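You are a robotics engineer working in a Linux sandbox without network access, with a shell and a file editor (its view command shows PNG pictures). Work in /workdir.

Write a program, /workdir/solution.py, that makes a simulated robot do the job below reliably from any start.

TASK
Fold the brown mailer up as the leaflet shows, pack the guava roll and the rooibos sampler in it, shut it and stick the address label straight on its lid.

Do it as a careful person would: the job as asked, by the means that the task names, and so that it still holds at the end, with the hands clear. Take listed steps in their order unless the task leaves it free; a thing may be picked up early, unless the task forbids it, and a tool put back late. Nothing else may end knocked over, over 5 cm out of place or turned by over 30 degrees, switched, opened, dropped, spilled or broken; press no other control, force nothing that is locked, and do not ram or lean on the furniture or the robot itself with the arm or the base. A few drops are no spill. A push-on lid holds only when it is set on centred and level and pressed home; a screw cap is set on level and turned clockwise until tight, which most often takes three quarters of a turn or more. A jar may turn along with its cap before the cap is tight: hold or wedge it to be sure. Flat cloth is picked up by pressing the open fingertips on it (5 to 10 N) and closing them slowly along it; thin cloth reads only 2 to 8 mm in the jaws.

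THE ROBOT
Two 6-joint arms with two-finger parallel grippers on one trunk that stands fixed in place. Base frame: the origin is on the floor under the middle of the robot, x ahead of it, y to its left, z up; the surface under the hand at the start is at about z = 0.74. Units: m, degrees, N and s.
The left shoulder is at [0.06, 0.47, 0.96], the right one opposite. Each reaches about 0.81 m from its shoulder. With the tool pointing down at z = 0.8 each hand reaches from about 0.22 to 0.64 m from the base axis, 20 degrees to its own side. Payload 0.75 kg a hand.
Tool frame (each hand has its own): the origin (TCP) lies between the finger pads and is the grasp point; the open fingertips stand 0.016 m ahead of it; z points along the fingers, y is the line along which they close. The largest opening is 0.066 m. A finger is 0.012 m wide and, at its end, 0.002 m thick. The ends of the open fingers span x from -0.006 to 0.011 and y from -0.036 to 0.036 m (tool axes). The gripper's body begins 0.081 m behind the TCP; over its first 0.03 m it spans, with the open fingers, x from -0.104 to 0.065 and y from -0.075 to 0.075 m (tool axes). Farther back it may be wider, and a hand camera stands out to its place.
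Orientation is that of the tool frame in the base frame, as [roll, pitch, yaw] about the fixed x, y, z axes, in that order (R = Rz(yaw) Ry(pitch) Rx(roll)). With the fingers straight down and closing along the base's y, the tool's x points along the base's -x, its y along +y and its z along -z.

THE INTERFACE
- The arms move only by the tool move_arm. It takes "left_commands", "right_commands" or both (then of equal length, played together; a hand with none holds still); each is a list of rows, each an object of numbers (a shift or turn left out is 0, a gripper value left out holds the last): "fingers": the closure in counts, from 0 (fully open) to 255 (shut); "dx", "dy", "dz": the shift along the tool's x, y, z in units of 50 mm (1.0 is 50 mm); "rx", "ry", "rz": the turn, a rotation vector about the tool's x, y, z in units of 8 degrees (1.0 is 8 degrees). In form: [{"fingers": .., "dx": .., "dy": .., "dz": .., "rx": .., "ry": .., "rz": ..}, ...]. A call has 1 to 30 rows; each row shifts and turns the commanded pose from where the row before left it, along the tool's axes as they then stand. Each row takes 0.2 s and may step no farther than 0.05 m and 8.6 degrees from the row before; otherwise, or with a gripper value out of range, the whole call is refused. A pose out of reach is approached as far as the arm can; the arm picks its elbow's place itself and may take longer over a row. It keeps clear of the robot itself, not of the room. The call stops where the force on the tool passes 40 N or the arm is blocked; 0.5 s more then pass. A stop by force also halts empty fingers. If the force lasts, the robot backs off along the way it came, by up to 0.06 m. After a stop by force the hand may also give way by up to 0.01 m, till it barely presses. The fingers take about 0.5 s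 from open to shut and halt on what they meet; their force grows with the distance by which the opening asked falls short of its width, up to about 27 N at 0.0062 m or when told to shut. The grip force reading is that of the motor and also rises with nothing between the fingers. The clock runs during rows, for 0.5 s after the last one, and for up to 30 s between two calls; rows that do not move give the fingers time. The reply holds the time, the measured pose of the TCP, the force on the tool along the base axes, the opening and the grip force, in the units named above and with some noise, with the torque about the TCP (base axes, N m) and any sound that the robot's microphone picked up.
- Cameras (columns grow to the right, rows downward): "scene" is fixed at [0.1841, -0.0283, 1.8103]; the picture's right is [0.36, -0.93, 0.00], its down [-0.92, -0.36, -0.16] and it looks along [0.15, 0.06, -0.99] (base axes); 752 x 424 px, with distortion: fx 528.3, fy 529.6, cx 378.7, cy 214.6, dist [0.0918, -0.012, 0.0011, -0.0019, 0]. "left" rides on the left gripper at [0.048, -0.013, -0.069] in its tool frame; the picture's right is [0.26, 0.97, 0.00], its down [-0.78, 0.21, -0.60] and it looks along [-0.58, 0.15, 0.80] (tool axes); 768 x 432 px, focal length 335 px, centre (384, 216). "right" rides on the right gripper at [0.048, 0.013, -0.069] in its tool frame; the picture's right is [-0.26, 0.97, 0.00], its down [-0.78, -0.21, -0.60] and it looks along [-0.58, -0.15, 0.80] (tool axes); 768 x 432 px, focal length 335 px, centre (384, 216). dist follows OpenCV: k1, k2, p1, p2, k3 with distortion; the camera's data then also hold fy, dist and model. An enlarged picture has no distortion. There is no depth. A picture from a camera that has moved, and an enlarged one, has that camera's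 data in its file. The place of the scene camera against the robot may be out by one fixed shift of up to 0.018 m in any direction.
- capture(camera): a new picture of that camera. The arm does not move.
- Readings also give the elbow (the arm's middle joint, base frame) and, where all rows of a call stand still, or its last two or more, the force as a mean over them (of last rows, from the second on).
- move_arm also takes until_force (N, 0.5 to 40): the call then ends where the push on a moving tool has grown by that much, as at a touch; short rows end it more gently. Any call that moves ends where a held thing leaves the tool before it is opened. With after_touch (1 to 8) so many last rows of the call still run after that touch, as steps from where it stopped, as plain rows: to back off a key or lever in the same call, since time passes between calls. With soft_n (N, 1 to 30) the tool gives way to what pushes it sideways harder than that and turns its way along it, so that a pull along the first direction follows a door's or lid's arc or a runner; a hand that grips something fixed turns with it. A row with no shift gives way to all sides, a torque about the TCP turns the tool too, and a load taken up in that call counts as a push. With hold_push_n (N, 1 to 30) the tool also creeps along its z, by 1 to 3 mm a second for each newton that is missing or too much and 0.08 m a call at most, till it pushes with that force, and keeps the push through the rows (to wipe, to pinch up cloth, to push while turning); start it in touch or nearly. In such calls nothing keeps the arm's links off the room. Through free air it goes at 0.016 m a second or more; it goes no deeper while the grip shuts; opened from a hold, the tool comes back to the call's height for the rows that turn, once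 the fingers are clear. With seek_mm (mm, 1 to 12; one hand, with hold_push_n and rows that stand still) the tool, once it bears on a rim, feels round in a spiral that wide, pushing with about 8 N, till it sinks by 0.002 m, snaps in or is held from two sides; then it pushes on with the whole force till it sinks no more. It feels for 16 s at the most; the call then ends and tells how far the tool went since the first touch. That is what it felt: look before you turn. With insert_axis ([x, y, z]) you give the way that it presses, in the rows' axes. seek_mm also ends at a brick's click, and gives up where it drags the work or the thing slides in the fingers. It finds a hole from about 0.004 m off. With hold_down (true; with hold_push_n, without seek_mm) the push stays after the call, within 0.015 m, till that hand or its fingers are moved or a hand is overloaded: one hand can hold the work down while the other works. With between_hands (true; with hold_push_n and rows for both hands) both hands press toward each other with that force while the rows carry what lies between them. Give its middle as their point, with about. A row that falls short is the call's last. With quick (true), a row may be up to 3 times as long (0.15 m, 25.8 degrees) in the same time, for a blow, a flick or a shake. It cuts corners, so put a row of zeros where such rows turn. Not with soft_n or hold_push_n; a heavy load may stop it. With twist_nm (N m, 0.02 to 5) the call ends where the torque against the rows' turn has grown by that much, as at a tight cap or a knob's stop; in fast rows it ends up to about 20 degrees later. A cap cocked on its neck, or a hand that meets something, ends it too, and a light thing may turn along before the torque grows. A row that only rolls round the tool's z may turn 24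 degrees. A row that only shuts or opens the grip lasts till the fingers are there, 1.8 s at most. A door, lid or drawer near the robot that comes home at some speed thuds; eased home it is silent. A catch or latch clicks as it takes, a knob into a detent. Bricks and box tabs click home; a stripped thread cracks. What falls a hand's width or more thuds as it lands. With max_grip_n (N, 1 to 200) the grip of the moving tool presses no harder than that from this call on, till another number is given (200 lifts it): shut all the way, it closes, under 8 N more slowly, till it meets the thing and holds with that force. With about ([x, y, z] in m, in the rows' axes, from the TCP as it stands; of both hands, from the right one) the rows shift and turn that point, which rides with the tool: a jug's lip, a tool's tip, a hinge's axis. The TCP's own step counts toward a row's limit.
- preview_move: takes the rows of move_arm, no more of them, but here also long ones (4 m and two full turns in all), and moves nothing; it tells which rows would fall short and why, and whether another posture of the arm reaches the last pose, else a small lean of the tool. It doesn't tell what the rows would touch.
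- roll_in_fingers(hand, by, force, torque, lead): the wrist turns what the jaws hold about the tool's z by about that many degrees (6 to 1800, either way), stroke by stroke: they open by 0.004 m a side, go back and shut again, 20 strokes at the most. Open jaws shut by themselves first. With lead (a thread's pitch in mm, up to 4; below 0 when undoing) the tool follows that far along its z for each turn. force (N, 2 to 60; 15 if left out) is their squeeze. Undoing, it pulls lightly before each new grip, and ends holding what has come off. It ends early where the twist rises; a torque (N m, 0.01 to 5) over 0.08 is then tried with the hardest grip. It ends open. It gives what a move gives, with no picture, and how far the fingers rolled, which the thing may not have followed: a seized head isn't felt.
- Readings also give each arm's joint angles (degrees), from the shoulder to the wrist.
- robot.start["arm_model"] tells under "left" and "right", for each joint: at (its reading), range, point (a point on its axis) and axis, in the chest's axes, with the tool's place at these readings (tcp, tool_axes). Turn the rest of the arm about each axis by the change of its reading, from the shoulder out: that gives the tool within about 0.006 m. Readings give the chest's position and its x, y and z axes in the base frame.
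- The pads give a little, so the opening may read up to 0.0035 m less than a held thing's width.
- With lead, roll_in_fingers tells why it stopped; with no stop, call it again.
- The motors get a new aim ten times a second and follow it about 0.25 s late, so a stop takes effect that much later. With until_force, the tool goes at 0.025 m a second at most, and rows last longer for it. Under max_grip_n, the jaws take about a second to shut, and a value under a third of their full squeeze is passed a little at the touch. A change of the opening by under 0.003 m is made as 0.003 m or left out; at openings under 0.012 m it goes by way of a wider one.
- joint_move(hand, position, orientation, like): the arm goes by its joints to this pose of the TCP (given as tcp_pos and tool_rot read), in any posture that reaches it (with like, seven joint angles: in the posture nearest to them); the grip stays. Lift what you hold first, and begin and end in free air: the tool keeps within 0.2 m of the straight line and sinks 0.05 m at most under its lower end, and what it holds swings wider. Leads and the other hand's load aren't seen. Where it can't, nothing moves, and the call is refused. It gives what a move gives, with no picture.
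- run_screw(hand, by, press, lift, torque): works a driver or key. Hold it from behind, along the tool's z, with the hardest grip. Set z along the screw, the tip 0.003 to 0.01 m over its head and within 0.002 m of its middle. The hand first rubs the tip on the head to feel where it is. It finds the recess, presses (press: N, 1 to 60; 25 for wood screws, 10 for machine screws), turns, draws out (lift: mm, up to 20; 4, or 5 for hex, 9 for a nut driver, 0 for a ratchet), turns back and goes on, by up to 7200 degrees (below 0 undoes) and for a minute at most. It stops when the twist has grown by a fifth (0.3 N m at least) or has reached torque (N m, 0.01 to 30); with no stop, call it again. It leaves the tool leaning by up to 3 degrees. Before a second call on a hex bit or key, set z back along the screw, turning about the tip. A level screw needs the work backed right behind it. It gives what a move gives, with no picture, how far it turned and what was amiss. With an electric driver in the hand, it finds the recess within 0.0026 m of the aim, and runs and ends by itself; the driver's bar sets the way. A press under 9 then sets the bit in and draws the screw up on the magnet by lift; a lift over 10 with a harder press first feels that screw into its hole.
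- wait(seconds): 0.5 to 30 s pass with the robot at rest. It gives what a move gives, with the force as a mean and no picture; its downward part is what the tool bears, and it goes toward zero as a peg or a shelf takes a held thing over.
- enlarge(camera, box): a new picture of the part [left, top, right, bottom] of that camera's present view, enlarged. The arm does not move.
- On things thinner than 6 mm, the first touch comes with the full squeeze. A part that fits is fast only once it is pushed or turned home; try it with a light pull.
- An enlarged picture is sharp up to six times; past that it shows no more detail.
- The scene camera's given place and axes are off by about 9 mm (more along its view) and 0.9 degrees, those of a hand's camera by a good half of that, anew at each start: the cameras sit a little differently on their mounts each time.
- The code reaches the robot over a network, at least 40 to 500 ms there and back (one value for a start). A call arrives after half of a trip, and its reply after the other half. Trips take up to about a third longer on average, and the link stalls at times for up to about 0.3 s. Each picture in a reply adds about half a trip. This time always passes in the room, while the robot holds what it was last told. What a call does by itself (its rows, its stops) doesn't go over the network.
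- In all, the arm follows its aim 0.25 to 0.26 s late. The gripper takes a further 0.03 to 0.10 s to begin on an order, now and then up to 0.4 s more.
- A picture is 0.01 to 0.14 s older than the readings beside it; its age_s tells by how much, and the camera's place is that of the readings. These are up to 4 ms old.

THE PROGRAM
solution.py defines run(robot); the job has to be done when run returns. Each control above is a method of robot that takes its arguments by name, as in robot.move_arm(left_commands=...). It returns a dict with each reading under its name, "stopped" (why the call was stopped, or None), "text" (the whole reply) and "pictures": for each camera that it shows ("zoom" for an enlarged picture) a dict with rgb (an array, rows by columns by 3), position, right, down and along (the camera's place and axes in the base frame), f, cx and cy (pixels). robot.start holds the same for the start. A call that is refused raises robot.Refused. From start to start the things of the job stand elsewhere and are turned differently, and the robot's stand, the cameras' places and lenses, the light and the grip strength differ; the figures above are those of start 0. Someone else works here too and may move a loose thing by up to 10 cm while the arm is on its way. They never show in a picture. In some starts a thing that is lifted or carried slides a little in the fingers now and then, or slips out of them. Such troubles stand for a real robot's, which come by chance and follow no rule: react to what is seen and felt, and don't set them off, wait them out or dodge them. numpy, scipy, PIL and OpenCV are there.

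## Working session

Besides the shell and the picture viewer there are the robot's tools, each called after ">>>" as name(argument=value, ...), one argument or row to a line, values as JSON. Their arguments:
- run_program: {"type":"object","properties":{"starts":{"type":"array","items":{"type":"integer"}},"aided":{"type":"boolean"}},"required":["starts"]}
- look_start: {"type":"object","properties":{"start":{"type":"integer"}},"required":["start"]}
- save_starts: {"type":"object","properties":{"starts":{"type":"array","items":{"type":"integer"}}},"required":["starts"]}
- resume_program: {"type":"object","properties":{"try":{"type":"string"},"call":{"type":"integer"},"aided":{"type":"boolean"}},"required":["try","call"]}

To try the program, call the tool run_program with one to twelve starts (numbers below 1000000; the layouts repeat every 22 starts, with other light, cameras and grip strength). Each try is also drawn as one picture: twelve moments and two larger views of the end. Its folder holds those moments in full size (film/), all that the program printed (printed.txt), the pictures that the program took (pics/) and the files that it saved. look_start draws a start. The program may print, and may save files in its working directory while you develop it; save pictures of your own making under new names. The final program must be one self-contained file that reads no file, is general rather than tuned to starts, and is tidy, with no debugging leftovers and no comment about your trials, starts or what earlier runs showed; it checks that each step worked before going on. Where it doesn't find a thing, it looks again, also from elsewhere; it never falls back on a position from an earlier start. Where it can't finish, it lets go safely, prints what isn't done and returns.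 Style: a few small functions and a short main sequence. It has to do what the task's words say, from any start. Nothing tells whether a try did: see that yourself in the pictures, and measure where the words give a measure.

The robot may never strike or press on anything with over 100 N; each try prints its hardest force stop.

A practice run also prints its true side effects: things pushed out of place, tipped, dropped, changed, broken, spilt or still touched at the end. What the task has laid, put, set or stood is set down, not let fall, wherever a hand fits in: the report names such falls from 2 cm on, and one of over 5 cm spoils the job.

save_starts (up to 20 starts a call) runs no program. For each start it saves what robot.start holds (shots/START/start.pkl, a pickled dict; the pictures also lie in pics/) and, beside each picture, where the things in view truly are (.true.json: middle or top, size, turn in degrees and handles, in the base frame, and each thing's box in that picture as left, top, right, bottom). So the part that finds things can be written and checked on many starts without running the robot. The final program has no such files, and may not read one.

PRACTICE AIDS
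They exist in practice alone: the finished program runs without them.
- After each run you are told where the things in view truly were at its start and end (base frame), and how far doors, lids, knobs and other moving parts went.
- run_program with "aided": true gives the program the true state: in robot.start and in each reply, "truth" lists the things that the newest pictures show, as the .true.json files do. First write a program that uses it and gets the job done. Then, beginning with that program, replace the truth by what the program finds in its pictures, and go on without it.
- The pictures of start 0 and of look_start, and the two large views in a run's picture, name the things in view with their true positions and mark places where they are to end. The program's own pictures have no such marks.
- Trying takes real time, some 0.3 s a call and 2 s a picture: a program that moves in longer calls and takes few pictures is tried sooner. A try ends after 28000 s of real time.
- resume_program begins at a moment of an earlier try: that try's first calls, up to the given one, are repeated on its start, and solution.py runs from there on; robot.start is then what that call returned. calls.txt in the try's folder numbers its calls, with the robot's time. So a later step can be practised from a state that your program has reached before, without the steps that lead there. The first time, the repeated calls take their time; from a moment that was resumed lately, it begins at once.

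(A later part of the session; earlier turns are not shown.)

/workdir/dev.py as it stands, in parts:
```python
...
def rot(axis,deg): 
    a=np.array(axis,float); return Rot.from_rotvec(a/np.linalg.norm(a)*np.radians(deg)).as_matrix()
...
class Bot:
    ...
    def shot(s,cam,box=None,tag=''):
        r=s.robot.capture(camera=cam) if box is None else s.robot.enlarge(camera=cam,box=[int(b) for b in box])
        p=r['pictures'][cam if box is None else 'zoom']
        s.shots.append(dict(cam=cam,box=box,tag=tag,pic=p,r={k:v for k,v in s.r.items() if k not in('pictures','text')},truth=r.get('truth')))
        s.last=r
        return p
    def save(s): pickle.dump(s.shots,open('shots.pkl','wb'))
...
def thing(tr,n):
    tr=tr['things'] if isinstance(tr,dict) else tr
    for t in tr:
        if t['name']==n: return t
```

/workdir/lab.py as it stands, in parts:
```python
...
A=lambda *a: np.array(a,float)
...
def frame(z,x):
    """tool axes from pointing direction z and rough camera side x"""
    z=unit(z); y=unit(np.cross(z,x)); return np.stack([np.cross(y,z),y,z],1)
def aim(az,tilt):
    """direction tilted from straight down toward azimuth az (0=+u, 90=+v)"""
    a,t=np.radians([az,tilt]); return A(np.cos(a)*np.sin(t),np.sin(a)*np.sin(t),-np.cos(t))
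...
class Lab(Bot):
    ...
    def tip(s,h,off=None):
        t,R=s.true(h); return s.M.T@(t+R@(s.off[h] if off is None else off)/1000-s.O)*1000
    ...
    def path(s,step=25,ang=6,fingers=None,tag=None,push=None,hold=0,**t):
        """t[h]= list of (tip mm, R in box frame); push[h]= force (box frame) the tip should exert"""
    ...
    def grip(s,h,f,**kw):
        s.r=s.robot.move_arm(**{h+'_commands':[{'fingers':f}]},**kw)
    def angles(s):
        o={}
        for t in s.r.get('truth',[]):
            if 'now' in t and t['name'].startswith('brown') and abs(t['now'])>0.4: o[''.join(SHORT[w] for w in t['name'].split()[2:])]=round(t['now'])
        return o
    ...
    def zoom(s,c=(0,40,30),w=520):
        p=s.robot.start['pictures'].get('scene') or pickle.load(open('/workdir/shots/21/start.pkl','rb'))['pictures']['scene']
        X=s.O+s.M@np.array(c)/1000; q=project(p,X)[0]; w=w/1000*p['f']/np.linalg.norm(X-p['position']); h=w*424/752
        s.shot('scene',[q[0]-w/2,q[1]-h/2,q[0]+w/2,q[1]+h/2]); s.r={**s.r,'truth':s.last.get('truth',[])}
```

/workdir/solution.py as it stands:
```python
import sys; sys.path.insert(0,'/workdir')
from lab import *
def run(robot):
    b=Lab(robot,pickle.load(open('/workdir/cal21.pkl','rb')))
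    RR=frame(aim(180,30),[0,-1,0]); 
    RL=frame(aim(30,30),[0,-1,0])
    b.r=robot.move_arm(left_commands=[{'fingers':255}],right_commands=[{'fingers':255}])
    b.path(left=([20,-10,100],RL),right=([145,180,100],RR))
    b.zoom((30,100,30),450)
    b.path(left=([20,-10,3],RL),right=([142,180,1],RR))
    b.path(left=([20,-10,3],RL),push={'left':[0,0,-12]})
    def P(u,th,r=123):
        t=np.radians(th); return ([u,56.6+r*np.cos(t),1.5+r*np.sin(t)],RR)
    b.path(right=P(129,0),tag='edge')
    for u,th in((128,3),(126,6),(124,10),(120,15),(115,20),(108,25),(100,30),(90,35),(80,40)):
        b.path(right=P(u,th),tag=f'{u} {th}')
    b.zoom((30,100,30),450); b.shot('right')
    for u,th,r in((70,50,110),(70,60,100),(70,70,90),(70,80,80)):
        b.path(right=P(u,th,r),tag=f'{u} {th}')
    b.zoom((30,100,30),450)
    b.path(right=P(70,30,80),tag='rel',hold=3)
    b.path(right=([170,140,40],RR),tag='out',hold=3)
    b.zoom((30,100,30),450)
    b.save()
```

>>> run_program(
  starts=[21],
  aided=true,
)

```text
start 21: the program ran to its end; ended at 24 s after 25 calls; force stops 0; side effects: parcel is still touched; picture: runs/015_start21/film.png
truly, at the start (base frame, m): brown mailer middle [0.325, -0.013, 0.741], turned -91.0 degrees; guava roll middle [0.374, 0.287, 0.748], turned 177.0 degrees; brown mailer inside top [0.329, -0.013, 0.743], turned -91.0 degrees; rooibos sampler middle [0.407, 0.42, 0.749], turned 110.0 degrees; address label middle [0.282, -0.319, 0.815], turned -119.0 degrees; brown mailer right outer wall middle [0.322, -0.136, 0.741], turned to -0.0 degrees (shut 90.0, open 0.0); brown mailer back wall middle [0.411, -0.015, 0.741], turned to -0.0 degrees (shut 90.0, open 0.0); brown mailer right back ear middle [0.407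, -0.13, 0.741], turned to 0.0 degrees (shut 90.0, open 0.0); brown mailer right wall top middle [0.322, -0.169, 0.741], turned to 0.0 degrees (shut 90.0, open 0.0); brown mailer front wall middle [0.239, -0.011, 0.741], turned to 0.0 degrees (shut 90.0, open 0.0); brown mailer right front ear middle [0.238, -0.126, 0.741], turned to -0.0 degrees (shut 90.0, open 0.0); brown mailer right inner wall middle [0.321, -0.201, 0.741], turned to 0.0 degrees (shut 90.0, open 0.0); brown mailer right lid wing middle [0.494, -0.12, 0.741], turned to 0.0 degrees (shut 90.0, open 0.0); brown mailer lid middle [0.496, -0.017, 0.741], turned to -0.0 degrees (shut 90.0, open 0.0); brown mailer left outer wall middle [0.328, 0.11, 0.741], turned to -0.0 degrees (shut 90.0, open 0.0); brown mailer left back ear middle [0.412, 0.1, 0.741], turned to 0.0 degrees (shut 90.0, open 0.0)
truly, at the end (base frame, m): brown mailer middle [0.326, -0.014, 0.741], turned -91.0 degrees; guava roll middle [0.374, 0.287, 0.748], turned 177.0 degrees; rooibos sampler middle [0.407, 0.42, 0.749], turned 110.0 degrees; address label middle [0.282, -0.319, 0.815], turned -119.0 degrees; brown mailer front wall middle [0.24, -0.012, 0.742], turned to 0.0 degrees (shut 90.0, open 0.0); brown mailer right lid wing middle [0.495, -0.122, 0.742], turned to 0.0 degrees (shut 90.0, open 0.0); brown mailer back wall middle [0.412, -0.016, 0.742], turned to 0.0 degrees (shut 90.0, open 0.0); brown mailer right back ear middle [0.408, -0.131, 0.742], turned to 0.0 degrees (shut 90.0, open 0.0); brown mailer right outer wall middle [0.323, -0.137, 0.742], turned to 0.0 degrees (shut 90.0, open 0.0); brown mailer right front ear middle [0.239, -0.127, 0.742], turned to 0.0 degrees (shut 90.0, open 0.0); brown mailer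 left outer wall middle [0.328, 0.109, 0.742], turned to 0.0 degrees (shut 90.0, open 0.0); brown mailer right wall top middle [0.322, -0.17, 0.742], turned to -0.0 degrees (shut 90.0, open 0.0); brown mailer left front ear middle [0.243, 0.102, 0.742], turned to 0.0 degrees (shut 90.0, open 0.0); brown mailer right inner wall middle [0.322, -0.202, 0.742], turned to -0.0 degrees (shut 90.0, open 0.0); brown mailer left back ear middle [0.413, 0.099, 0.742], turned to 0.0 degrees (shut 90.0, open 0.0); brown mailer left wall top middle [0.329, 0.142, 0.742], turned to -0.0 degrees (shut 90.0, open 0.0)
truly, parts that move: brown mailer right outer wall turns from 90 (shut) to 0 (open) degrees: -0 at the start, -0 to -0 on the way, 0 at the end; brown mailer back wall turns from 90 (shut) to 0 (open) degrees: -0 at the start, -0 to -0 on the way, 0 at the end; brown mailer right back ear turns from 90 (shut) to 0 (open) degrees: 0 at the start, 0 to 0 on the way, 0 at the end; brown mailer right wall top turns from 90 (shut) to 0 (open) degrees: 0 at the start, 0 to 0 on the way, -0 at the end; brown mailer front wall turns from 90 (shut) to 0 (open) degrees: 0 at the start, 0 to 0 on the way, 0 at the end; brown mailer right front ear turns from 90 (shut) to 0 (open) degrees: -0 at the start, -0 to -0 on the way, 0 at the end; brown mailer right inner wall turns from 90 (shut) to 0 (open) degrees: 0 at the start, 0 to 0 on the way, -0 at the end; brown mailer right lid wing turns from 90 (shut) to 0 (open) degrees: 0 at the start, 0 to 0 on the way, 0 at the end
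[8] edge r [126.9 180.3   4. ] F[  6. -11.   4.] [1. 1. 1.] y-91 t0 
[9] 128 3 r [127.1 179.3   6.1] F[ 0.  0. -7.] [1. 1. 1.] y-91 t0 
[10] 126 6 r [125.7 179.   12.8] F[ 2. -0. -8.] [1. 1. 1.] y-91 t0 
[11] 124 10 r [121.7 179.5  23.2] F[-7. 13. -8.] [1. 1. 1.] y-91 t0 
[11] 120 15 r [118.4 174.5  31.9] F[-6. 12. -7.] [1. 1. 1.] y-91 t0 
[12] 115 20 r [114.2 169.9  40.7] F[-7. 13. -7.] [1. 1. 1.] y-91 t0 
[13] 108 25 r [108.6 163.7  48.2] F[ 0. -1. -7.] [1. 1. 1.] y-91 t0 
[14] 100 30 r [100.1 159.8  58.7] F[ 1. -1. -7.] [1. 1. 1.] y-91 t0 
[15] 90 35 r [ 89.1 157.   70.7] F[ 0.  0. -7.] [1. 1. 1.] y-91 t0 
[16] 80 40 r [ 79.3 151.7  80.3] F[-1.  2. -7.] [1. 1. 1.] y-91 t0 
[17] 70 50 r [ 69.8 127.6  85.3] F[-8. 14. -4.] [1. 1. 1.] y-91 t0 
[18] 70 60 r [ 68.9 107.2  87.5] F[-8. 11. -5.] [1. 1. 1.] y-91 t0 
[19] 70 70 r [68.8 88.6 86.2] F[-8. 11. -4.] [1. 1. 1.] y-91 t0 
[19] 70 80 r [69.4 71.3 81.7] F[-7. 12. -6.] [1. 1. 1.] y-91 t0 
[22] rel r [ 69.5 124.4  42.8] F[  7. -11.   2.] [1. 1. 1.] y-91 t0 
[24] out r [168.1 139.2  39.8] F[-5. 11. -7.] [1. 1. 1.] y-91 t0
```

```bash
cd /workdir; sed -i 's/right=(\[142,180,1\],RR))/right=([142,180,-2],RR),tag="down")/; s/b.path(right=P(129,0),tag=.edge.)/b.path(right=([128,180,-2],RR),tag="edge",step=5)/' solution.py; sed -i 's/for u,th in((128,3),(126,6)/for u,th in((127,2),(126,5)/' solution.py; grep -n "down\|edge" solution.py
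```

```text
10:    b.path(left=([20,-10,3],RL),right=([142,180,-2],RR),tag="down")
14:    b.path(right=([128,180,-2],RR),tag="edge",step=5)
```

>>> run_program(
  starts=[21],
  aided=true,
)

```text
start 21: the program ran to its end; ended at 25 s after 25 calls; force stops 0; side effects: parcel is still touched; picture: runs/016_start21/film.png
truly, at the start (base frame, m): brown mailer middle [0.325, -0.013, 0.741], turned -91.0 degrees; guava roll middle [0.374, 0.287, 0.748], turned 177.0 degrees; brown mailer inside top [0.329, -0.013, 0.743], turned -91.0 degrees; rooibos sampler middle [0.407, 0.42, 0.749], turned 110.0 degrees; address label middle [0.282, -0.319, 0.815], turned -119.0 degrees; brown mailer right outer wall middle [0.322, -0.136, 0.741], turned to -0.0 degrees (shut 90.0, open 0.0); brown mailer back wall middle [0.411, -0.015, 0.741], turned to -0.0 degrees (shut 90.0, open 0.0); brown mailer right back ear middle [0.407, -0.13, 0.741], turned to 0.0 degrees (shut 90.0, open 0.0); brown mailer right wall top middle [0.322, -0.169, 0.741], turned to 0.0 degrees (shut 90.0, open 0.0); brown mailer front wall middle [0.239, -0.011, 0.741], turned to 0.0 degrees (shut 90.0, open 0.0); brown mailer right front ear middle [0.238, -0.126, 0.741], turned to -0.0 degrees (shut 90.0, open 0.0); brown mailer right inner wall middle [0.321, -0.201, 0.741], turned to 0.0 degrees (shut 90.0, open 0.0); brown mailer right lid wing middle [0.494, -0.12, 0.741], turned to 0.0 degrees (shut 90.0, open 0.0); brown mailer lid middle [0.496, -0.017, 0.741], turned to -0.0 degrees (shut 90.0, open 0.0); brown mailer left outer wall middle [0.328, 0.11, 0.741], turned to -0.0 degrees (shut 90.0, open 0.0); brown mailer left back ear middle [0.412, 0.1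, 0.741], turned to 0.0 degrees (shut 90.0, open 0.0)
truly, at the end (base frame, m): brown mailer middle [0.326, -0.014, 0.741], turned -91.0 degrees; guava roll middle [0.374, 0.287, 0.748], turned 177.0 degrees; rooibos sampler middle [0.407, 0.42, 0.749], turned 110.0 degrees; address label middle [0.282, -0.319, 0.815], turned -119.0 degrees; brown mailer front wall middle [0.24, -0.013, 0.742], turned to 0.0 degrees (shut 90.0, open 0.0); brown mailer right lid wing middle [0.497, -0.119, 0.742], turned to -0.0 degrees (shut 90.0, open 0.0); brown mailer back wall middle [0.412, -0.015, 0.742], turned to 0.0 degrees (shut 90.0, open 0.0); brown mailer right back ear middle [0.41, -0.13, 0.742], turned to 0.0 degrees (shut 90.0, open 0.0); brown mailer right outer wall middle [0.325, -0.137, 0.742], turned to 0.1 degrees (shut 90.0, open 0.0); brown mailer right front ear middle [0.24, -0.128, 0.742], turned to 0.0 degrees (shut 90.0, open 0.0); brown mailer left outer wall middle [0.327, 0.109, 0.742], turned to 0.0 degrees (shut 90.0, open 0.0); brown mailer right wall top middle [0.325, -0.17, 0.742], turned to -0.0 degrees (shut 90.0, open 0.0); brown mailer right inner wall middle [0.324, -0.202, 0.742], turned to -0.0 degrees (shut 90.0, open 0.0); brown mailer left front ear middle [0.243, 0.101, 0.742], turned to 0.0 degrees (shut 90.0, open 0.0); brown mailer left back ear middle [0.412, 0.1, 0.742], turned to 0.0 degrees (shut 90.0, open 0.0); brown mailer left wall top middle [0.328, 0.142, 0.742], turned to 0.0 degrees (shut 90.0, open 0.0)
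truly, parts that move: brown mailer right outer wall turns from 90 (shut) to 0 (open) degrees: -0 at the start, -0 to 0.1 on the way, 0.1 at the end; brown mailer back wall turns from 90 (shut) to 0 (open) degrees: -0 at the start, -0 to -0 on the way, 0 at the end; brown mailer right back ear turns from 90 (shut) to 0 (open) degrees: 0 at the start, 0 to 0 on the way, 0 at the end; brown mailer right wall top turns from 90 (shut) to 0 (open) degrees: 0 at the start, 0 to 0 on the way, -0 at the end; brown mailer front wall turns from 90 (shut) to 0 (open) degrees: 0 at the start, 0 to 0 on the way, 0 at the end; brown mailer right front ear turns from 90 (shut) to 0 (open) degrees: -0 at the start, -0 to -0 on the way, 0 at the end; brown mailer right inner wall turns from 90 (shut) to 0 (open) degrees: 0 at the start, 0 to 0 on the way, -0 at the end; brown mailer right lid wing turns from 90 (shut) to 0 (open) degrees: 0 at the start, 0 to 0 on the way, -0 at the end
[7] down l [20.7 -5.9  5.6] F[-12.  -7.   8.] r [139.8 181.8   0.2] F[  5. -10.   6.] [2. 2. 2.] y-91 t0 
[9] edge r [133.2 183.6  -0.2] F[ 14. -15.   9.] [1. 1. 1.] y-91 t0 
[10] 127 2 r [132.2 183.    1.9] F[-4. 13. -9.] [1. 1. 1.] y-91 t0 
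[11] 126 5 r [125.8 179.   10.8] F[-5. 12. -8.] [1. 1. 1.] y-91 t0 
[12] 124 10 r [123.2 174.7  20. ] F[-5.  9. -7.] [1. 1. 1.] y-91 t0 
[12] 120 15 r [119.5 171.4  29.9] F[-4.  8. -6.] [1. 1. 1.] y-91 t0 
[13] 115 20 r [113.8 169.   40.5] F[-6. 11. -7.] [1. 1. 1.] y-91 t0 
[14] 108 25 r [107.9 164.   48.3] F[-3.  3. -7.] [1. 1. 1.] y-91 t0 
[15] 100 30 r [100.1 159.4  59.1] F[ 1. -0. -7.] [1. 1. 1.] y-91 t0 
[16] 90 35 r [ 88.3 157.5  70.8] F[ 1. -2. -5.] [1. 1. 1.] y-91 t0 
[17] 80 40 r [ 79.  151.3  79.8] F[-2.  2. -6.] [1. 1. 1.] y-91 t0 
[18] 70 50 r [ 69.3 127.3  84.6] F[-9. 13. -4.] [1. 1. 1.] y-91 t0 
[19] 70 60 r [ 68.4 107.3  87.1] F[-9. 11. -4.] [1. 1. 1.] y-91 t0 
[20] 70 70 r [68.3 88.4 86. ] F[-8. 11. -5.] [1. 1. 1.] y-91 t0 
[21] 70 80 r [69.4 71.  81.5] F[-7. 11. -6.] [1. 1. 1.] y-91 t0 
[23] rel r [ 69.7 124.6  41.9] F[  7. -11.   3.] [1. 1. 1.] y-91 t0 
[25] out r [168.3 138.8  39.4] F[-5. 10. -7.] [1. 1. 1.] y-91 t0
```

```bash
cd /workdir; cat > solution.py <<'E'
import sys; sys.path.insert(0,'/workdir')
from lab import *
def run(robot):
    b=Lab(robot,pickle.load(open('/workdir/cal21.pkl','rb')))
    RR=frame(aim(180,30),[0,-1,0]); b.off['left']=A(4.2,33,15.5)
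    b.grip('right',255)
    b.path(right=([-10,0,100],RR),left=([-230,0,100],frame(aim(0,10),[0,-1,0])))
    b.zoom((-90,0,20),400)
    b.path(right=([-10,0,4],RR),left=([-230,0,15],frame(aim(0,10),[0,-1,0])))
    b.path(right=([-10,0,3],RR),push={'right':[0,0,-13]})
    def edge():
        t=thing(b.r['truth'],'brown mailer left inner wall'); return (b.M.T@(np.array(t['centre'])-b.O)*1000)[0]-29.2
    for tilt in (8,20,40):
      R=frame(aim(0,tilt),[0,-1,0])
      for ov in (2,4,7):
        for inw in (1,4):
            e=edge()
            b.path(left=[([e-8,0,8],R),([e-8,0,-2],R)])
            b.path(left=([e+ov,0,-2],R),step=5); t0=b.tip('left'); e1=edge()
            b.path(left=([e+ov+inw,0,8],R),step=4); t1=b.tip('left')
            print(tilt,ov,inw,'touch',np.round(t0-[e,0,0],1),'moved %.1f'%(e1-e),'lift',np.round(t1-[e,0,0],1),'moved %.1f'%(edge()-e),b.angles())
            b.path(left=([e-10,0,10],R))
    b.save()
E
```

```text
(no output)
```

>>> run_program(
  starts=[21],
  aided=true,
)

```text
start 21: the program ran to its end; ended at 66 s after 60 calls; force stops 1, the hardest at 44 N; side effects: parcel is still touched; picture: runs/017_start21/film.png
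truly, at the start (base frame, m): brown mailer middle [0.325, -0.013, 0.741], turned -91.0 degrees; guava roll middle [0.374, 0.287, 0.748], turned 177.0 degrees; brown mailer inside top [0.329, -0.013, 0.743], turned -91.0 degrees; rooibos sampler middle [0.407, 0.42, 0.749], turned 110.0 degrees; address label middle [0.282, -0.319, 0.815], turned -119.0 degrees; brown mailer right outer wall middle [0.322, -0.136, 0.741], turned to -0.0 degrees (shut 90.0, open 0.0); brown mailer back wall middle [0.411, -0.015, 0.741], turned to -0.0 degrees (shut 90.0, open 0.0); brown mailer right back ear middle [0.407, -0.13, 0.741], turned to 0.0 degrees (shut 90.0, open 0.0); brown mailer right wall top middle [0.322, -0.169, 0.741], turned to 0.0 degrees (shut 90.0, open 0.0); brown mailer front wall middle [0.239, -0.011, 0.741], turned to 0.0 degrees (shut 90.0, open 0.0); brown mailer right front ear middle [0.238, -0.126, 0.741], turned to -0.0 degrees (shut 90.0, open 0.0); brown mailer right inner wall middle [0.321, -0.201, 0.741], turned to 0.0 degrees (shut 90.0, open 0.0); brown mailer right lid wing middle [0.494, -0.12, 0.741], turned to 0.0 degrees (shut 90.0, open 0.0); brown mailer lid middle [0.496, -0.017, 0.741], turned to -0.0 degrees (shut 90.0, open 0.0); brown mailer left outer wall middle [0.328, 0.11, 0.741], turned to -0.0 degrees (shut 90.0, open 0.0); brown mailer left back ear middle [0.412, 0.1, 0.741], turned to 0.0 degrees (shut 90.0, open 0.0)
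truly, at the end (base frame, m): brown mailer middle [0.325, -0.014, 0.741], turned -91.0 degrees; guava roll middle [0.374, 0.287, 0.748], turned 177.0 degrees; brown mailer inside top [0.329, -0.014, 0.743], turned -91.0 degrees; rooibos sampler middle [0.407, 0.42, 0.749], turned 110.0 degrees; address label middle [0.282, -0.319, 0.815], turned -119.0 degrees; brown mailer left inner wall middle [0.329, 0.175, 0.743], turned to 1.3 degrees (shut 90.0, open 0.0); brown mailer left wall top middle [0.328, 0.142, 0.742], turned to 1.1 degrees (shut 90.0, open 0.0); brown mailer back wall middle [0.411, -0.015, 0.742], turned to 0.0 degrees (shut 90.0, open 0.0); brown mailer left outer wall middle [0.327, 0.109, 0.742], turned to 0.3 degrees (shut 90.0, open 0.0); brown mailer front wall middle [0.239, -0.012, 0.742], turned to 0.0 degrees (shut 90.0, open 0.0); brown mailer left back ear middle [0.412, 0.099, 0.742], turned to 0.0 degrees (shut 90.0, open 0.0); brown mailer right outer wall middle [0.322, -0.137, 0.742], turned to 0.0 degrees (shut 90.0, open 0.0); brown mailer left front ear middle [0.243, 0.103, 0.742], turned to 0.0 degrees (shut 90.0, open 0.0); brown mailer right back ear middle [0.407, -0.13, 0.742], turned to 0.0 degrees (shut 90.0, open 0.0); brown mailer right front ear middle [0.238, -0.127, 0.742], turned to 0.0 degrees (shut 90.0, open 0.0); brown mailer right wall top middle [0.321, -0.169, 0.742], turned to -0.0 degrees (shut 90.0, open 0.0)
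truly, parts that move: brown mailer right outer wall turns from 90 (shut) to 0 (open) degrees: -0 at the start, -0 to -0 on the way, 0 at the end; brown mailer back wall turns from 90 (shut) to 0 (open) degrees: -0 at the start, -0 to -0 on the way, 0 at the end; brown mailer right back ear turns from 90 (shut) to 0 (open) degrees: 0 at the start, 0 to 0 on the way, 0 at the end; brown mailer right wall top turns from 90 (shut) to 0 (open) degrees: 0 at the start, 0 to 0 on the way, -0 at the end; brown mailer front wall turns from 90 (shut) to 0 (open) degrees: 0 at the start, 0 to 0 on the way, 0 at the end; brown mailer right front ear turns from 90 (shut) to 0 (open) degrees: -0 at the start, -0 to -0 on the way, 0 at the end; brown mailer right inner wall turns from 90 (shut) to 0 (open) degrees: 0 at the start, 0 to 0 on the way, 0 at the end; brown mailer right lid wing turns from 90 (shut) to 0 (open) degrees: 0 at the start, 0 to 0 on the way, 0 at the end
8 2 1 touch [-3.   2.2  1.4] moved 0.0 lift [1.3 1.3 7.9] moved 0.0 {'LiW': 0, 'LWT': 1, 'LoW': 2}
8 2 4 touch [-3.2  2.2  1.5] moved 0.0 lift [1.8 1.  6.9] moved 0.0 {'LiW': 1, 'LWT': 1, 'LoW': 3}
8 4 1 touch [-3.9  3.4  1.3] moved 0.0 lift [1.9 2.7 7.2] moved 0.0 {'LiW': 1, 'LWT': 1, 'LoW': 3}
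8 4 4 touch [-3.3  4.   1.3] moved 0.0 lift [2.1 3.2 7.1] moved 0.0 {'LiW': 1, 'LWT': 1, 'LoW': 3}
8 7 1 touch [0.5 4.9 1.5] moved 0.0 lift [2.3 4.3 6.4] moved 0.0 {'LiW': 1, 'LWT': 1, 'LoW': 3}
8 7 4 touch [-1.3  3.2  1.5] moved 0.0 lift [2.4 3.2 6.5] moved 0.0 {'LiW': 1, 'LWT': 2, 'LoW': 3}
20 2 1 touch [-4.5  3.2  1.8] moved 0.0 lift [2.3 2.1 6.7] moved 0.0 {'LiW': 1, 'LWT': 1, 'LoW': 2}
20 2 4 touch [-3.7  4.1  1.6] moved 0.0 lift [2.3 3.8 8.4] moved 0.0 {'LiW': 1, 'LWT': 1, 'LoW': 3}
20 4 1 touch [-2.8  4.3  1.6] moved 0.0 lift [2.5 2.8 8.5] moved 0.0 {'LiW': 1, 'LWT': 1, 'LoW': 3}
20 4 4 touch [-2.2  5.8  1.7] moved 0.0 lift [2.6 5.1 7.2] moved 0.0 {'LiW': 1, 'LWT': 1, 'LoW': 3}
20 7 1 touch [1.2 4.8 1.8] moved 0.0 lift [2.9 4.6 7.7] moved 1.0 {'LiW': 1, 'LWT': 2, 'LoW': 3}
20 7 4 touch [-0.9  6.   1.8] moved 0.0 lift [3.3 6.1 5.5] moved 1.0 {'LiW': 1, 'LWT': 2, 'LoW': 2}
40 2 1 touch [-2.9  6.1  2.1] moved 0.0 lift [ 4.7  4.4 10.4] moved 1.0 {'LiW': 2, 'LWT': 2, 'LoW': 4}
STOP stopped in row 2 (left hand): the force on the tool passed its limit at 44 N (the readings are from after the stop); the commanded pose is now the measured one
[66] abort l [-223.9    3.4    2.3] F[1. 3. 0.] [ 1. -0.  1.] y-91 t0 LiW=1 LWT=1
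```

```bash
cd /workdir
cat >> lab.py <<'E'
def nat(az,tilt):
    """camera side low, closing axis level"""
    a=np.radians(az); return frame(aim(az,tilt),[-np.cos(a),-np.sin(a),-1e-3])
def scoop(az,tilt,sg=1):
    """closing axis in the plane of tilt; sg picks the side of the camera; returns R and offset of trailing finger"""
    a=np.radians(az); R=frame(aim(az,tilt),sg*A(np.sin(a),-np.cos(a),0)); return R,A(4.2,-33*np.sign(R[:2,1]@A(np.cos(a),np.sin(a))),15.5)
E
cat > solution.py <<'E'
import sys; sys.path.insert(0,'/workdir')
from lab import *
def run(robot):
    b=Lab(robot,pickle.load(open('/workdir/cal21.pkl','rb')))
    RR,b.off['right']=scoop(180,35,-1)
    RL=nat(20,30)
    b.path(left=([0,-10,100],RL),right=([145,180,100],RR))
    b.zoom((30,100,30),450)
    b.path(left=([0,-10,8],RL),right=([139,180,8],RR))
    b.path(left=([0,-10,3],RL),right=([139,180,-1],RR),step=3,tag="down")
    b.path(left=([0,-10,3],RL),push={'left':[0,0,-12]})
    def P(u,th,r=123):
        t=np.radians(th); return ([u,56.6+r*np.cos(t),1.5+r*np.sin(t)],RR)
    b.path(right=([127,180,-1],RR),tag="edge",step=5)
    for u,th in((127,2),(126,5),(124,10),(120,15),(115,20),(108,25),(100,30),(90,35),(80,40)):
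        b.path(right=P(u,th),tag=f'{u} {th}')
    b.zoom((30,100,30),450); b.shot('right')
    for u,th,r in((70,50,110),(70,60,100),(70,70,90)):
        b.path(right=P(u,th,r),tag=f'{u} {th}')
    b.zoom((30,100,30),450)
    b.path(right=P(70,30,80),tag='rel',hold=3)
    b.path(right=([190,140,40],RR),tag='out',hold=3)
    b.zoom((30,100,30),450)
    b.save()
E
```

```text
(no output)
```

>>> run_program(
  starts=[21],
  aided=true,
)

```text
start 21: the program ran to its end; ended at 24 s after 24 calls; force stops 0; side effects: parcel is still touched; picture: runs/018_start21/film.png
truly, at the start (base frame, m): brown mailer middle [0.325, -0.013, 0.741], turned -91.0 degrees; guava roll middle [0.374, 0.287, 0.748], turned 177.0 degrees; brown mailer inside top [0.329, -0.013, 0.743], turned -91.0 degrees; rooibos sampler middle [0.407, 0.42, 0.749], turned 110.0 degrees; address label middle [0.282, -0.319, 0.815], turned -119.0 degrees; brown mailer right outer wall middle [0.322, -0.136, 0.741], turned to -0.0 degrees (shut 90.0, open 0.0); brown mailer back wall middle [0.411, -0.015, 0.741], turned to -0.0 degrees (shut 90.0, open 0.0); brown mailer right back ear middle [0.407, -0.13, 0.741], turned to 0.0 degrees (shut 90.0, open 0.0); brown mailer right wall top middle [0.322, -0.169, 0.741], turned to 0.0 degrees (shut 90.0, open 0.0); brown mailer front wall middle [0.239, -0.011, 0.741], turned to 0.0 degrees (shut 90.0, open 0.0); brown mailer right front ear middle [0.238, -0.126, 0.741], turned to -0.0 degrees (shut 90.0, open 0.0); brown mailer right inner wall middle [0.321, -0.201, 0.741], turned to 0.0 degrees (shut 90.0, open 0.0); brown mailer right lid wing middle [0.494, -0.12, 0.741], turned to 0.0 degrees (shut 90.0, open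 0.0); brown mailer lid middle [0.496, -0.017, 0.741], turned to -0.0 degrees (shut 90.0, open 0.0); brown mailer left outer wall middle [0.328, 0.11, 0.741], turned to -0.0 degrees (shut 90.0, open 0.0); brown mailer left back ear middle [0.412, 0.1, 0.741], turned to 0.0 degrees (shut 90.0, open 0.0)
truly, at the end (base frame, m): brown mailer middle [0.327, -0.015, 0.741], turned -91.0 degrees; guava roll middle [0.374, 0.287, 0.748], turned 177.0 degrees; brown mailer inside top [0.331, -0.015, 0.743], turned -91.0 degrees; rooibos sampler middle [0.407, 0.42, 0.749], turned 110.0 degrees; address label middle [0.282, -0.319, 0.815], turned -119.0 degrees; brown mailer front wall middle [0.241, -0.014, 0.742], turned to 0.0 degrees (shut 90.0, open 0.0); brown mailer back wall middle [0.413, -0.016, 0.742], turned to 0.0 degrees (shut 90.0, open 0.0); brown mailer right lid wing middle [0.497, -0.121, 0.742], turned to -0.0 degrees (shut 90.0, open 0.0); brown mailer right back ear middle [0.41, -0.131, 0.742], turned to 0.0 degrees (shut 90.0, open 0.0); brown mailer left outer wall middle [0.328, 0.108, 0.742], turned to 0.0 degrees (shut 90.0, open 0.0); brown mailer right outer wall middle [0.325, -0.138, 0.742], turned to 0.0 degrees (shut 90.0, open 0.0); brown mailer left front ear middle [0.243, 0.1, 0.742], turned to 0.0 degrees (shut 90.0, open 0.0); brown mailer right front ear middle [0.241, -0.129, 0.742], turned to 0.0 degrees (shut 90.0, open 0.0); brown mailer left back ear middle [0.412, 0.099, 0.742], turned to 0.0 degrees (shut 90.0, open 0.0); brown mailer left wall top middle [0.328, 0.14, 0.742], turned to -0.0 degrees (shut 90.0, open 0.0); brown mailer right wall top middle [0.325, -0.171, 0.742], turned to -0.0 degrees (shut 90.0, open 0.0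)
truly, parts that move: brown mailer right outer wall turns from 90 (shut) to 0 (open) degrees: -0 at the start, -0 to -0 on the way, 0 at the end; brown mailer back wall turns from 90 (shut) to 0 (open) degrees: -0 at the start, -0 to -0 on the way, 0 at the end; brown mailer right back ear turns from 90 (shut) to 0 (open) degrees: 0 at the start, 0 to 0 on the way, 0 at the end; brown mailer right wall top turns from 90 (shut) to 0 (open) degrees: 0 at the start, 0 to 0 on the way, -0 at the end; brown mailer front wall turns from 90 (shut) to 0 (open) degrees: 0 at the start, 0 to 0 on the way, 0 at the end; brown mailer right front ear turns from 90 (shut) to 0 (open) degrees: -0 at the start, -0 to -0 on the way, 0 at the end; brown mailer right inner wall turns from 90 (shut) to 0 (open) degrees: 0 at the start, 0 to 0 on the way, 0 at the end; brown mailer right lid wing turns from 90 (shut) to 0 (open) degrees: 0 at the start, 0 to 0.1 on the way, -0 at the end
[6] down l [ 1.7 -7.8  6.5] F[-11.  -7.  11.] r [135.3 180.3   0.9] F[  6. -11.   6.] [3. 2. 2.] y-91 t0 
[9] edge r [132.8 184.5   0.9] F[ 12. -12.   7.] [2. 2. 1.] y-91 t0 
[9] 127 2 r [132.9 181.5   1.1] F[-3. 13. -8.] [2. 2. 1.] y-91 t0 
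[10] 126 5 r [125.8 177.5   9.7] F[-6. 12. -8.] [2. 2. 1.] y-91 t0 
[11] 124 10 r [123.5 175.5  20. ] F[-7. 13. -7.] [2. 2. 1.] y-91 t0 
[12] 120 15 r [119.6 172.6  30.5] F[-6. 12. -6.] [2. 2. 1.] y-91 t0 
[13] 115 20 r [114.  169.2  39.9] F[-8. 11. -7.] [2. 2. 1.] y-91 t0 
[14] 108 25 r [107.7 164.6  49.4] F[ 0.  2. -5.] [2. 2. 1.] y-91 t0 
[14] 100 30 r [ 98.3 160.7  60.9] F[ 0.  0. -6.] [2. 2. 1.] y-91 t0 
[15] 90 35 r [ 89.2 157.6  69.9] F[ 1. -0. -7.] [2. 2. 1.] y-91 t0 
[16] 80 40 r [ 80.2 150.8  77.9] F[-0. -0. -7.] [2. 2. 1.] y-91 t0 
[18] 70 50 r [ 70.  127.1  84.8] F[-9. 13. -4.] [2. 2. 1.] y-91 t0 
[18] 70 60 r [ 68.9 107.2  87.6] F[-9. 12. -4.] [2. 2. 1.] y-91 t0 
[19] 70 70 r [69.4 89.2 85.8] F[-9. 11. -5.] [2. 2. 1.] y-91 t0 
[21] rel r [ 67.8 126.3  43.5] F[  8. -11.   3.] [2. 2. 1.] y-91 t0 
[24] out r [187.2 135.6  40.6] F[-5. 10. -6.] [2. 2. 1.] y-91 t0
```

```bash
cd /workdir; cat > solution.py <<'E'
import sys; sys.path.insert(0,'/workdir')
from lab import *
def run(robot):
    b=Lab(robot,pickle.load(open('/workdir/cal21.pkl','rb')))
    RR,b.off['right']=scoop(180,35,-1)
    RL=nat(20,30)
    b.path(left=([0,-10,100],RL),right=([145,180,100],RR))
    b.zoom((90,130,10),300)
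    def edge():
        t=thing(b.r['truth'],'brown mailer right lid wing'); return (b.M.T@(np.array(t['centre'])-b.O)*1000)[0]+28.4
    for hp in ([-20,170],[0,-10]):
      b.path(left=(hp+[30],RL)); b.path(left=(hp+[8],RL)); b.path(left=(hp+[3],RL),step=3); b.path(left=(hp+[3],RL),push={'left':[0,0,-14]},tag='hold')
      for tilt in (10,35):
        R=scoop(180,tilt,-1)[0]
        for ov,inw in ((5,2),(10,5)):
            e=edge()
            b.path(right=[([e+10,180,12],R)])
            b.path(right=[([e+10,180,-1],R)],step=4); t=b.tip('right')
            b.path(right=([e-ov,180,-1],R),step=5); t0=b.tip('right'); e1=edge()
            if tilt==35 and ov==10: b.shot('right')
            b.path(right=([e-ov-inw,180,9],R),step=4); t1=b.tip('right')
            print(tilt,ov,inw,'down',np.round(t-[e,0,0],1),'touch',np.round(t0-[e,0,0],1),'moved %.1f'%(e1-e),'lift',np.round(t1-[e,0,0],1),'moved %.1f'%(edge()-e),b.angles())
            b.path(right=([e+12,180,12],R))
      b.path(left=(hp+[30],RL))
    b.save()
E
```

```text
(no output)
```

>>> run_program(
  starts=[21],
  aided=true,
)

```text
start 21: the program ran to its end; ended at 67 s after 54 calls; force stops 0; side effects: none; picture: runs/019_start21/film.png
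truly, at the start (base frame, m): brown mailer middle [0.325, -0.013, 0.741], turned -91.0 degrees; guava roll middle [0.374, 0.287, 0.748], turned 177.0 degrees; brown mailer inside top [0.329, -0.013, 0.743], turned -91.0 degrees; rooibos sampler middle [0.407, 0.42, 0.749], turned 110.0 degrees; address label middle [0.282, -0.319, 0.815], turned -119.0 degrees; brown mailer right outer wall middle [0.322, -0.136, 0.741], turned to -0.0 degrees (shut 90.0, open 0.0); brown mailer back wall middle [0.411, -0.015, 0.741], turned to -0.0 degrees (shut 90.0, open 0.0); brown mailer right back ear middle [0.407, -0.13, 0.741], turned to 0.0 degrees (shut 90.0, open 0.0); brown mailer right wall top middle [0.322, -0.169, 0.741], turned to 0.0 degrees (shut 90.0, open 0.0); brown mailer front wall middle [0.239, -0.011, 0.741], turned to 0.0 degrees (shut 90.0, open 0.0); brown mailer right front ear middle [0.238, -0.126, 0.741], turned to -0.0 degrees (shut 90.0, open 0.0); brown mailer right inner wall middle [0.321, -0.201, 0.741], turned to 0.0 degrees (shut 90.0, open 0.0); brown mailer right lid wing middle [0.494, -0.12, 0.741], turned to 0.0 degrees (shut 90.0, open 0.0); brown mailer lid middle [0.496, -0.017, 0.741], turned to -0.0 degrees (shut 90.0, open 0.0); brown mailer left outer wall middle [0.328, 0.11, 0.741], turned to -0.0 degrees (shut 90.0, open 0.0); brown mailer left back ear middle [0.412, 0.1, 0.741], turned to 0.0 degrees (shut 90.0, open 0.0)
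truly, at the end (base frame, m): brown mailer middle [0.327, -0.011, 0.742], turned -87.0 degrees; guava roll middle [0.374, 0.287, 0.748], turned 177.0 degrees; brown mailer inside top [0.331, -0.011, 0.743], turned -87.0 degrees; rooibos sampler middle [0.407, 0.42, 0.749], turned 110.0 degrees; address label middle [0.282, -0.319, 0.815], turned -119.0 degrees; brown mailer right lid wing middle [0.504, -0.105, 0.742], turned to 0.8 degrees (shut 90.0, open 0.0); brown mailer front wall middle [0.241, -0.016, 0.742], turned to 0.0 degrees (shut 90.0, open 0.0); brown mailer right back ear middle [0.418, -0.121, 0.742], turned to 0.0 degrees (shut 90.0, open 0.0); brown mailer back wall middle [0.413, -0.006, 0.742], turned to -0.0 degrees (shut 90.0, open 0.0); brown mailer left outer wall middle [0.32, 0.112, 0.742], turned to 0.2 degrees (shut 90.0, open 0.0); brown mailer left front ear middle [0.236, 0.099, 0.742], turned to 0.0 degrees (shut 90.0, open 0.0); brown mailer right outer wall middle [0.334, -0.134, 0.742], turned to 0.0 degrees (shut 90.0, open 0.0); brown mailer lid middle [0.497, -0.001, 0.742], turned to 0.0 degrees (shut 90.0, open 0.0); brown mailer right front ear middle [0.249, -0.13, 0.742], turned to 0.0 degrees (shut 90.0, open 0.0); brown mailer left back ear middle [0.405, 0.108, 0.742], turned to 0.0 degrees (shut 90.0, open 0.0); brown mailer tuck flap middle [0.578, 0.003, 0.742], turned to 0.1 degrees (shut 90.0, open 0.0)
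truly, parts that move: brown mailer right outer wall turns from 90 (shut) to 0 (open) degrees: -0 at the start, -0 to -0 on the way, 0 at the end; brown mailer back wall turns from 90 (shut) to 0 (open) degrees: -0 at the start, -0 to 0.6 on the way, -0 at the end; brown mailer right back ear turns from 90 (shut) to 0 (open) degrees: 0 at the start, 0 to 0 on the way, 0 at the end; brown mailer right wall top turns from 90 (shut) to 0 (open) degrees: 0 at the start, 0 to 0 on the way, -0 at the end; brown mailer front wall turns from 90 (shut) to 0 (open) degrees: 0 at the start, 0 to 0 on the way, 0 at the end; brown mailer right front ear turns from 90 (shut) to 0 (open) degrees: -0 at the start, -0 to -0 on the way, 0 at the end; brown mailer right inner wall turns from 90 (shut) to 0 (open) degrees: 0 at the start, 0 to 0 on the way, -0 at the end; brown mailer right lid wing turns from 90 (shut) to 0 (open) degrees: 0 at the start, 0 to 7.2 on the way, 0.8 at the end
[9] hold l [-19.2 171.3   5.7] F[ 5.  4. 18.] [-1. -0.  2.] y-91 t0 
10 5 2 down [  4.3 181.8   2.9] touch [ -0.1 181.7  -0.3] moved 0.0 lift [ -0.2 181.7   4.1] moved 0.0 {'RLidG': 5}
10 10 5 down [  7.1 179.2   0.4] touch [ -1.2 182.3  -0.5] moved -1.0 lift [ -1.7 183.1   5.3] moved -2.0 {'RLidG': 7}
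35 5 2 down [  8.2 178.7   0.7] touch [  0.1 183.5   0.6] moved -0.0 lift [ -0.1 183.4   4.4] moved -0.0 {'RLidG': 5}
35 10 5 down [  8.  181.4   1.6] touch [ -0.4 185.5   0.6] moved -0.0 lift [ -0.7 185.9   2.7] moved -1.0 {'RLidG': 3}
[40] hold l [ -1.1 -10.    6.1] F[ 3.  2. 15.] [1. 1. 1.] y-90 t0 RLidG=1
10 5 2 down [  7.2 180.1  -0.2] touch [ -0.2 181.1  -0.2] moved 0.0 lift [ -0.3 181.2   3.6] moved 0.0 {'RLidG': 4, 'bW': 1}
10 10 5 down [  7.4 182.5   2.2] touch [ -3.2 182.2  -0.2] moved -3.0 lift [ -6.3 183.8   7.1] moved -6.1 {'RLidG': 7}
35 5 2 down [  9.4 179.1   0.7] touch [  0.2 182.9   0.8] moved 0.0 lift [ -0.3 183.7   4.4] moved 0.0 {'RLidG': 5}
35 10 5 down [  8.3 181.9   3. ] touch [ -3.1 185.    0.8] moved -4.0 lift [ -5.5 186.4   5.7] moved -5.1 {'RLidG': 4}
```

```bash
cd /workdir
cat >> lab.py <<'E'
def relocate(b):
    m=thing(b.r['truth'],'brown mailer'); 
    P=[];Q=[]
    ref={'':(0,0),' left outer wall':(-123,0),' right outer wall':(123,0),' front wall':(0,-86.1),' back wall':(0,86.1),' lid':(0,170.6)}
    yaw=m['yaw']; c=np.array(m['centre'])
    zs=[]
    for k,v in ref.items():
        t=thing(b.r['truth'],'brown mailer'+k)
        if k and t and 'pivot' in t and k!=' lid':
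            d=np.array(t['centre'][:2])-c[:2]; zs.append((d@[1,1j])*np.conj(complex(*v)))
    if zs: yaw=np.degrees(np.angle(sum(zs)))
    O=A(c[0],c[1],0.74); M=rot([0,0,1],yaw)
    for h in b.des:
        p,R,o=b.des[h]; b.des[h]=(M.T@(b.M@p+(b.O-O)*1000),M.T@b.M@R,o)
    b.O,b.M=O,M
def press(b,h,uv,R,z,f=13):
    b.path(**{h:([*uv,z+8],R)}); b.path(**{h:([*uv,z+1],R)},step=3); b.path(**{h:([*uv,z],R)},push={h:[0,0,-f]},tag='hold')
E
cat > solution.py <<'E'
import sys; sys.path.insert(0,'/workdir')
from lab import *
def run(robot):
    b=Lab(robot,pickle.load(open('/workdir/cal21.pkl','rb')))
    RR,b.off['right']=scoop(180,35,-1)
    RL=nat(20,30)
    b.path(left=([0,-10,100],RL),right=([145,180,100],RR))
    b.zoom((30,100,30),450)
    press(b,'left',(0,-10),RL,6); relocate(b)
    b.path(right=([145,180,12],RR)); b.path(right=([145,180,-1],RR),step=4,tag="down")
    def P(u,th,r=123):
        t=np.radians(th); return ([u,56.6+r*np.cos(t),1.5+r*np.sin(t)],RR)
    b.path(right=([126,180,-1],RR),tag="edge",step=5)
    b.path(right=P(124,5),step=4,tag='5')
    for u,th in((122,10),(118,15),(113,20),(106,25),(98,30),(90,35),(80,40)):
        b.path(right=P(u,th),tag=f'{u} {th}',step=6)
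    b.zoom((30,100,30),450); b.shot('right')
    for u,th,r in((70,50,110),(70,60,100),(70,70,90)):
        b.path(right=P(u,th,r),tag=f'{u} {th}')
    b.zoom((30,100,30),450)
    b.path(right=P(70,30,80),tag='rel',hold=3)
    b.path(right=([190,140,40],RR),tag='out',hold=3)
    b.zoom((30,100,30),450)
    b.save()
E
```

```text
(no output)
```

>>> run_program(
  starts=[21],
  aided=true,
)

```text
start 21: the program ran to its end; ended at 29 s after 25 calls; force stops 0; side effects: parcel is still touched; picture: runs/020_start21/film.png
truly, at the start (base frame, m): brown mailer middle [0.325, -0.013, 0.741], turned -91.0 degrees; guava roll middle [0.374, 0.287, 0.748], turned 177.0 degrees; brown mailer inside top [0.329, -0.013, 0.743], turned -91.0 degrees; rooibos sampler middle [0.407, 0.42, 0.749], turned 110.0 degrees; address label middle [0.282, -0.319, 0.815], turned -119.0 degrees; brown mailer right outer wall middle [0.322, -0.136, 0.741], turned to -0.0 degrees (shut 90.0, open 0.0); brown mailer back wall middle [0.411, -0.015, 0.741], turned to -0.0 degrees (shut 90.0, open 0.0); brown mailer right back ear middle [0.407, -0.13, 0.741], turned to 0.0 degrees (shut 90.0, open 0.0); brown mailer right wall top middle [0.322, -0.169, 0.741], turned to 0.0 degrees (shut 90.0, open 0.0); brown mailer front wall middle [0.239, -0.011, 0.741], turned to 0.0 degrees (shut 90.0, open 0.0); brown mailer right front ear middle [0.238, -0.126, 0.741], turned to -0.0 degrees (shut 90.0, open 0.0); brown mailer right inner wall middle [0.321, -0.201, 0.741], turned to 0.0 degrees (shut 90.0, open 0.0); brown mailer right lid wing middle [0.494, -0.12, 0.741], turned to 0.0 degrees (shut 90.0, open 0.0); brown mailer lid middle [0.496, -0.017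, 0.741], turned to -0.0 degrees (shut 90.0, open 0.0); brown mailer left outer wall middle [0.328, 0.11, 0.741], turned to -0.0 degrees (shut 90.0, open 0.0); brown mailer left back ear middle [0.412, 0.1, 0.741], turned to 0.0 degrees (shut 90.0, open 0.0)
truly, at the end (base frame, m): brown mailer middle [0.326, -0.013, 0.741], turned -91.0 degrees; guava roll middle [0.374, 0.287, 0.748], turned 177.0 degrees; brown mailer inside top [0.33, -0.013, 0.743], turned -91.0 degrees; rooibos sampler middle [0.407, 0.42, 0.749], turned 110.0 degrees; address label middle [0.282, -0.319, 0.815], turned -119.0 degrees; brown mailer front wall middle [0.24, -0.012, 0.742], turned to 0.0 degrees (shut 90.0, open 0.0); brown mailer back wall middle [0.412, -0.014, 0.741], turned to 0.0 degrees (shut 90.0, open 0.0); brown mailer right lid wing middle [0.496, -0.119, 0.742], turned to 1.0 degrees (shut 90.0, open 0.0); brown mailer right back ear middle [0.409, -0.129, 0.742], turned to 0.0 degrees (shut 90.0, open 0.0); brown mailer left outer wall middle [0.328, 0.11, 0.742], turned to 0.1 degrees (shut 90.0, open 0.0); brown mailer right outer wall middle [0.324, -0.136, 0.742], turned to 0.0 degrees (shut 90.0, open 0.0); brown mailer left front ear middle [0.243, 0.103, 0.742], turned to 0.0 degrees (shut 90.0, open 0.0); brown mailer right front ear middle [0.24, -0.127, 0.742], turned to 0.0 degrees (shut 90.0, open 0.0); brown mailer left back ear middle [0.412, 0.101, 0.742], turned to 0.0 degrees (shut 90.0, open 0.0); brown mailer left wall top middle [0.328, 0.143, 0.742], turned to -0.0 degrees (shut 90.0, open 0.0); brown mailer right wall top middle [0.324, -0.169, 0.742], turned to -0.0 degrees (shut 90.0, open 0.0)
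truly, parts that move: brown mailer right outer wall turns from 90 (shut) to 0 (open) degrees: -0 at the start, -0 to -0 on the way, 0 at the end; brown mailer back wall turns from 90 (shut) to 0 (open) degrees: -0 at the start, -0 to -0 on the way, 0 at the end; brown mailer right back ear turns from 90 (shut) to 0 (open) degrees: 0 at the start, 0 to 0 on the way, 0 at the end; brown mailer right wall top turns from 90 (shut) to 0 (open) degrees: 0 at the start, 0 to 0 on the way, -0 at the end; brown mailer front wall turns from 90 (shut) to 0 (open) degrees: 0 at the start, 0 to 0 on the way, 0 at the end; brown mailer right front ear turns from 90 (shut) to 0 (open) degrees: -0 at the start, -0 to -0 on the way, 0 at the end; brown mailer right inner wall turns from 90 (shut) to 0 (open) degrees: 0 at the start, 0 to 0 on the way, 0 at the end; brown mailer right lid wing turns from 90 (shut) to 0 (open) degrees: 0 at the start, 0 to 1 on the way, 1 at the end
[8] hold l [-1.9 -9.1  6.2] F[-1. -2. 16.] [1. 1. 1.] y-91 t0 
[10] down r [142.9 182.9   1.2] F[ 1. -2.  4.] [0. 0. 1.] y-91 t0 
[12] edge r [130.7 183.6   0.6] F[ 11. -12.   8.] [-1. -0.  1.] y-91 t0 
[13] 5 r [121.9 178.5  11.2] F[-5.  9. -7.] [-1. -0.  1.] y-91 t0 RLidG=1
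[14] 122 10 r [120.8 174.5  21.6] F[-3.  6. -6.] [-1. -0.  1.] y-91 t0 RLidG=1
[16] 118 15 r [118.  171.4  30.4] F[-3.  5. -7.] [-1. -0.  1.] y-91 t0 RLidG=1
[17] 113 20 r [113.1 170.   42.1] F[-6. 13. -5.] [-1. -0.  1.] y-91 t0 RLidG=1
[18] 106 25 r [106.2 165.8  51.6] F[ 1. -0. -8.] [-1. -0.  1.] y-91 t0 RLidG=1
[19] 98 30 r [ 96.9 162.8  62. ] F[ 0.  1. -7.] [-1. -0.  1.] y-91 t0 RLidG=1
[20] 90 35 r [ 89.9 158.2  72.5] F[-4.  7. -5.] [-1. -0.  1.] y-91 t0 RLidG=1
[22] 80 40 r [ 80.4 150.5  79.3] F[-1.  4. -6.] [-1. -0.  1.] y-91 t0 RLidG=1
[23] 70 50 r [ 70.3 127.5  84.9] F[-10.  12.  -4.] [-1. -0.  1.] y-91 t0 RLidG=1
[24] 70 60 r [ 70.1 107.   88.8] F[-8. 12. -4.] [-1. -0.  1.] y-91 t0 RLidG=1
[25] 70 70 r [69.3 88.  86.8] F[-9. 11. -4.] [-1. -0.  1.] y-91 t0 RLidG=1
[27] rel r [ 69.1 126.5  42.9] F[  7. -12.   3.] [-1. -0.  1.] y-91 t0 RLidG=1
[29] out r [188.2 138.4  43.2] F[-6. 10. -7.] [-1. -0.  1.] y-91 t0 RLidG=1
```

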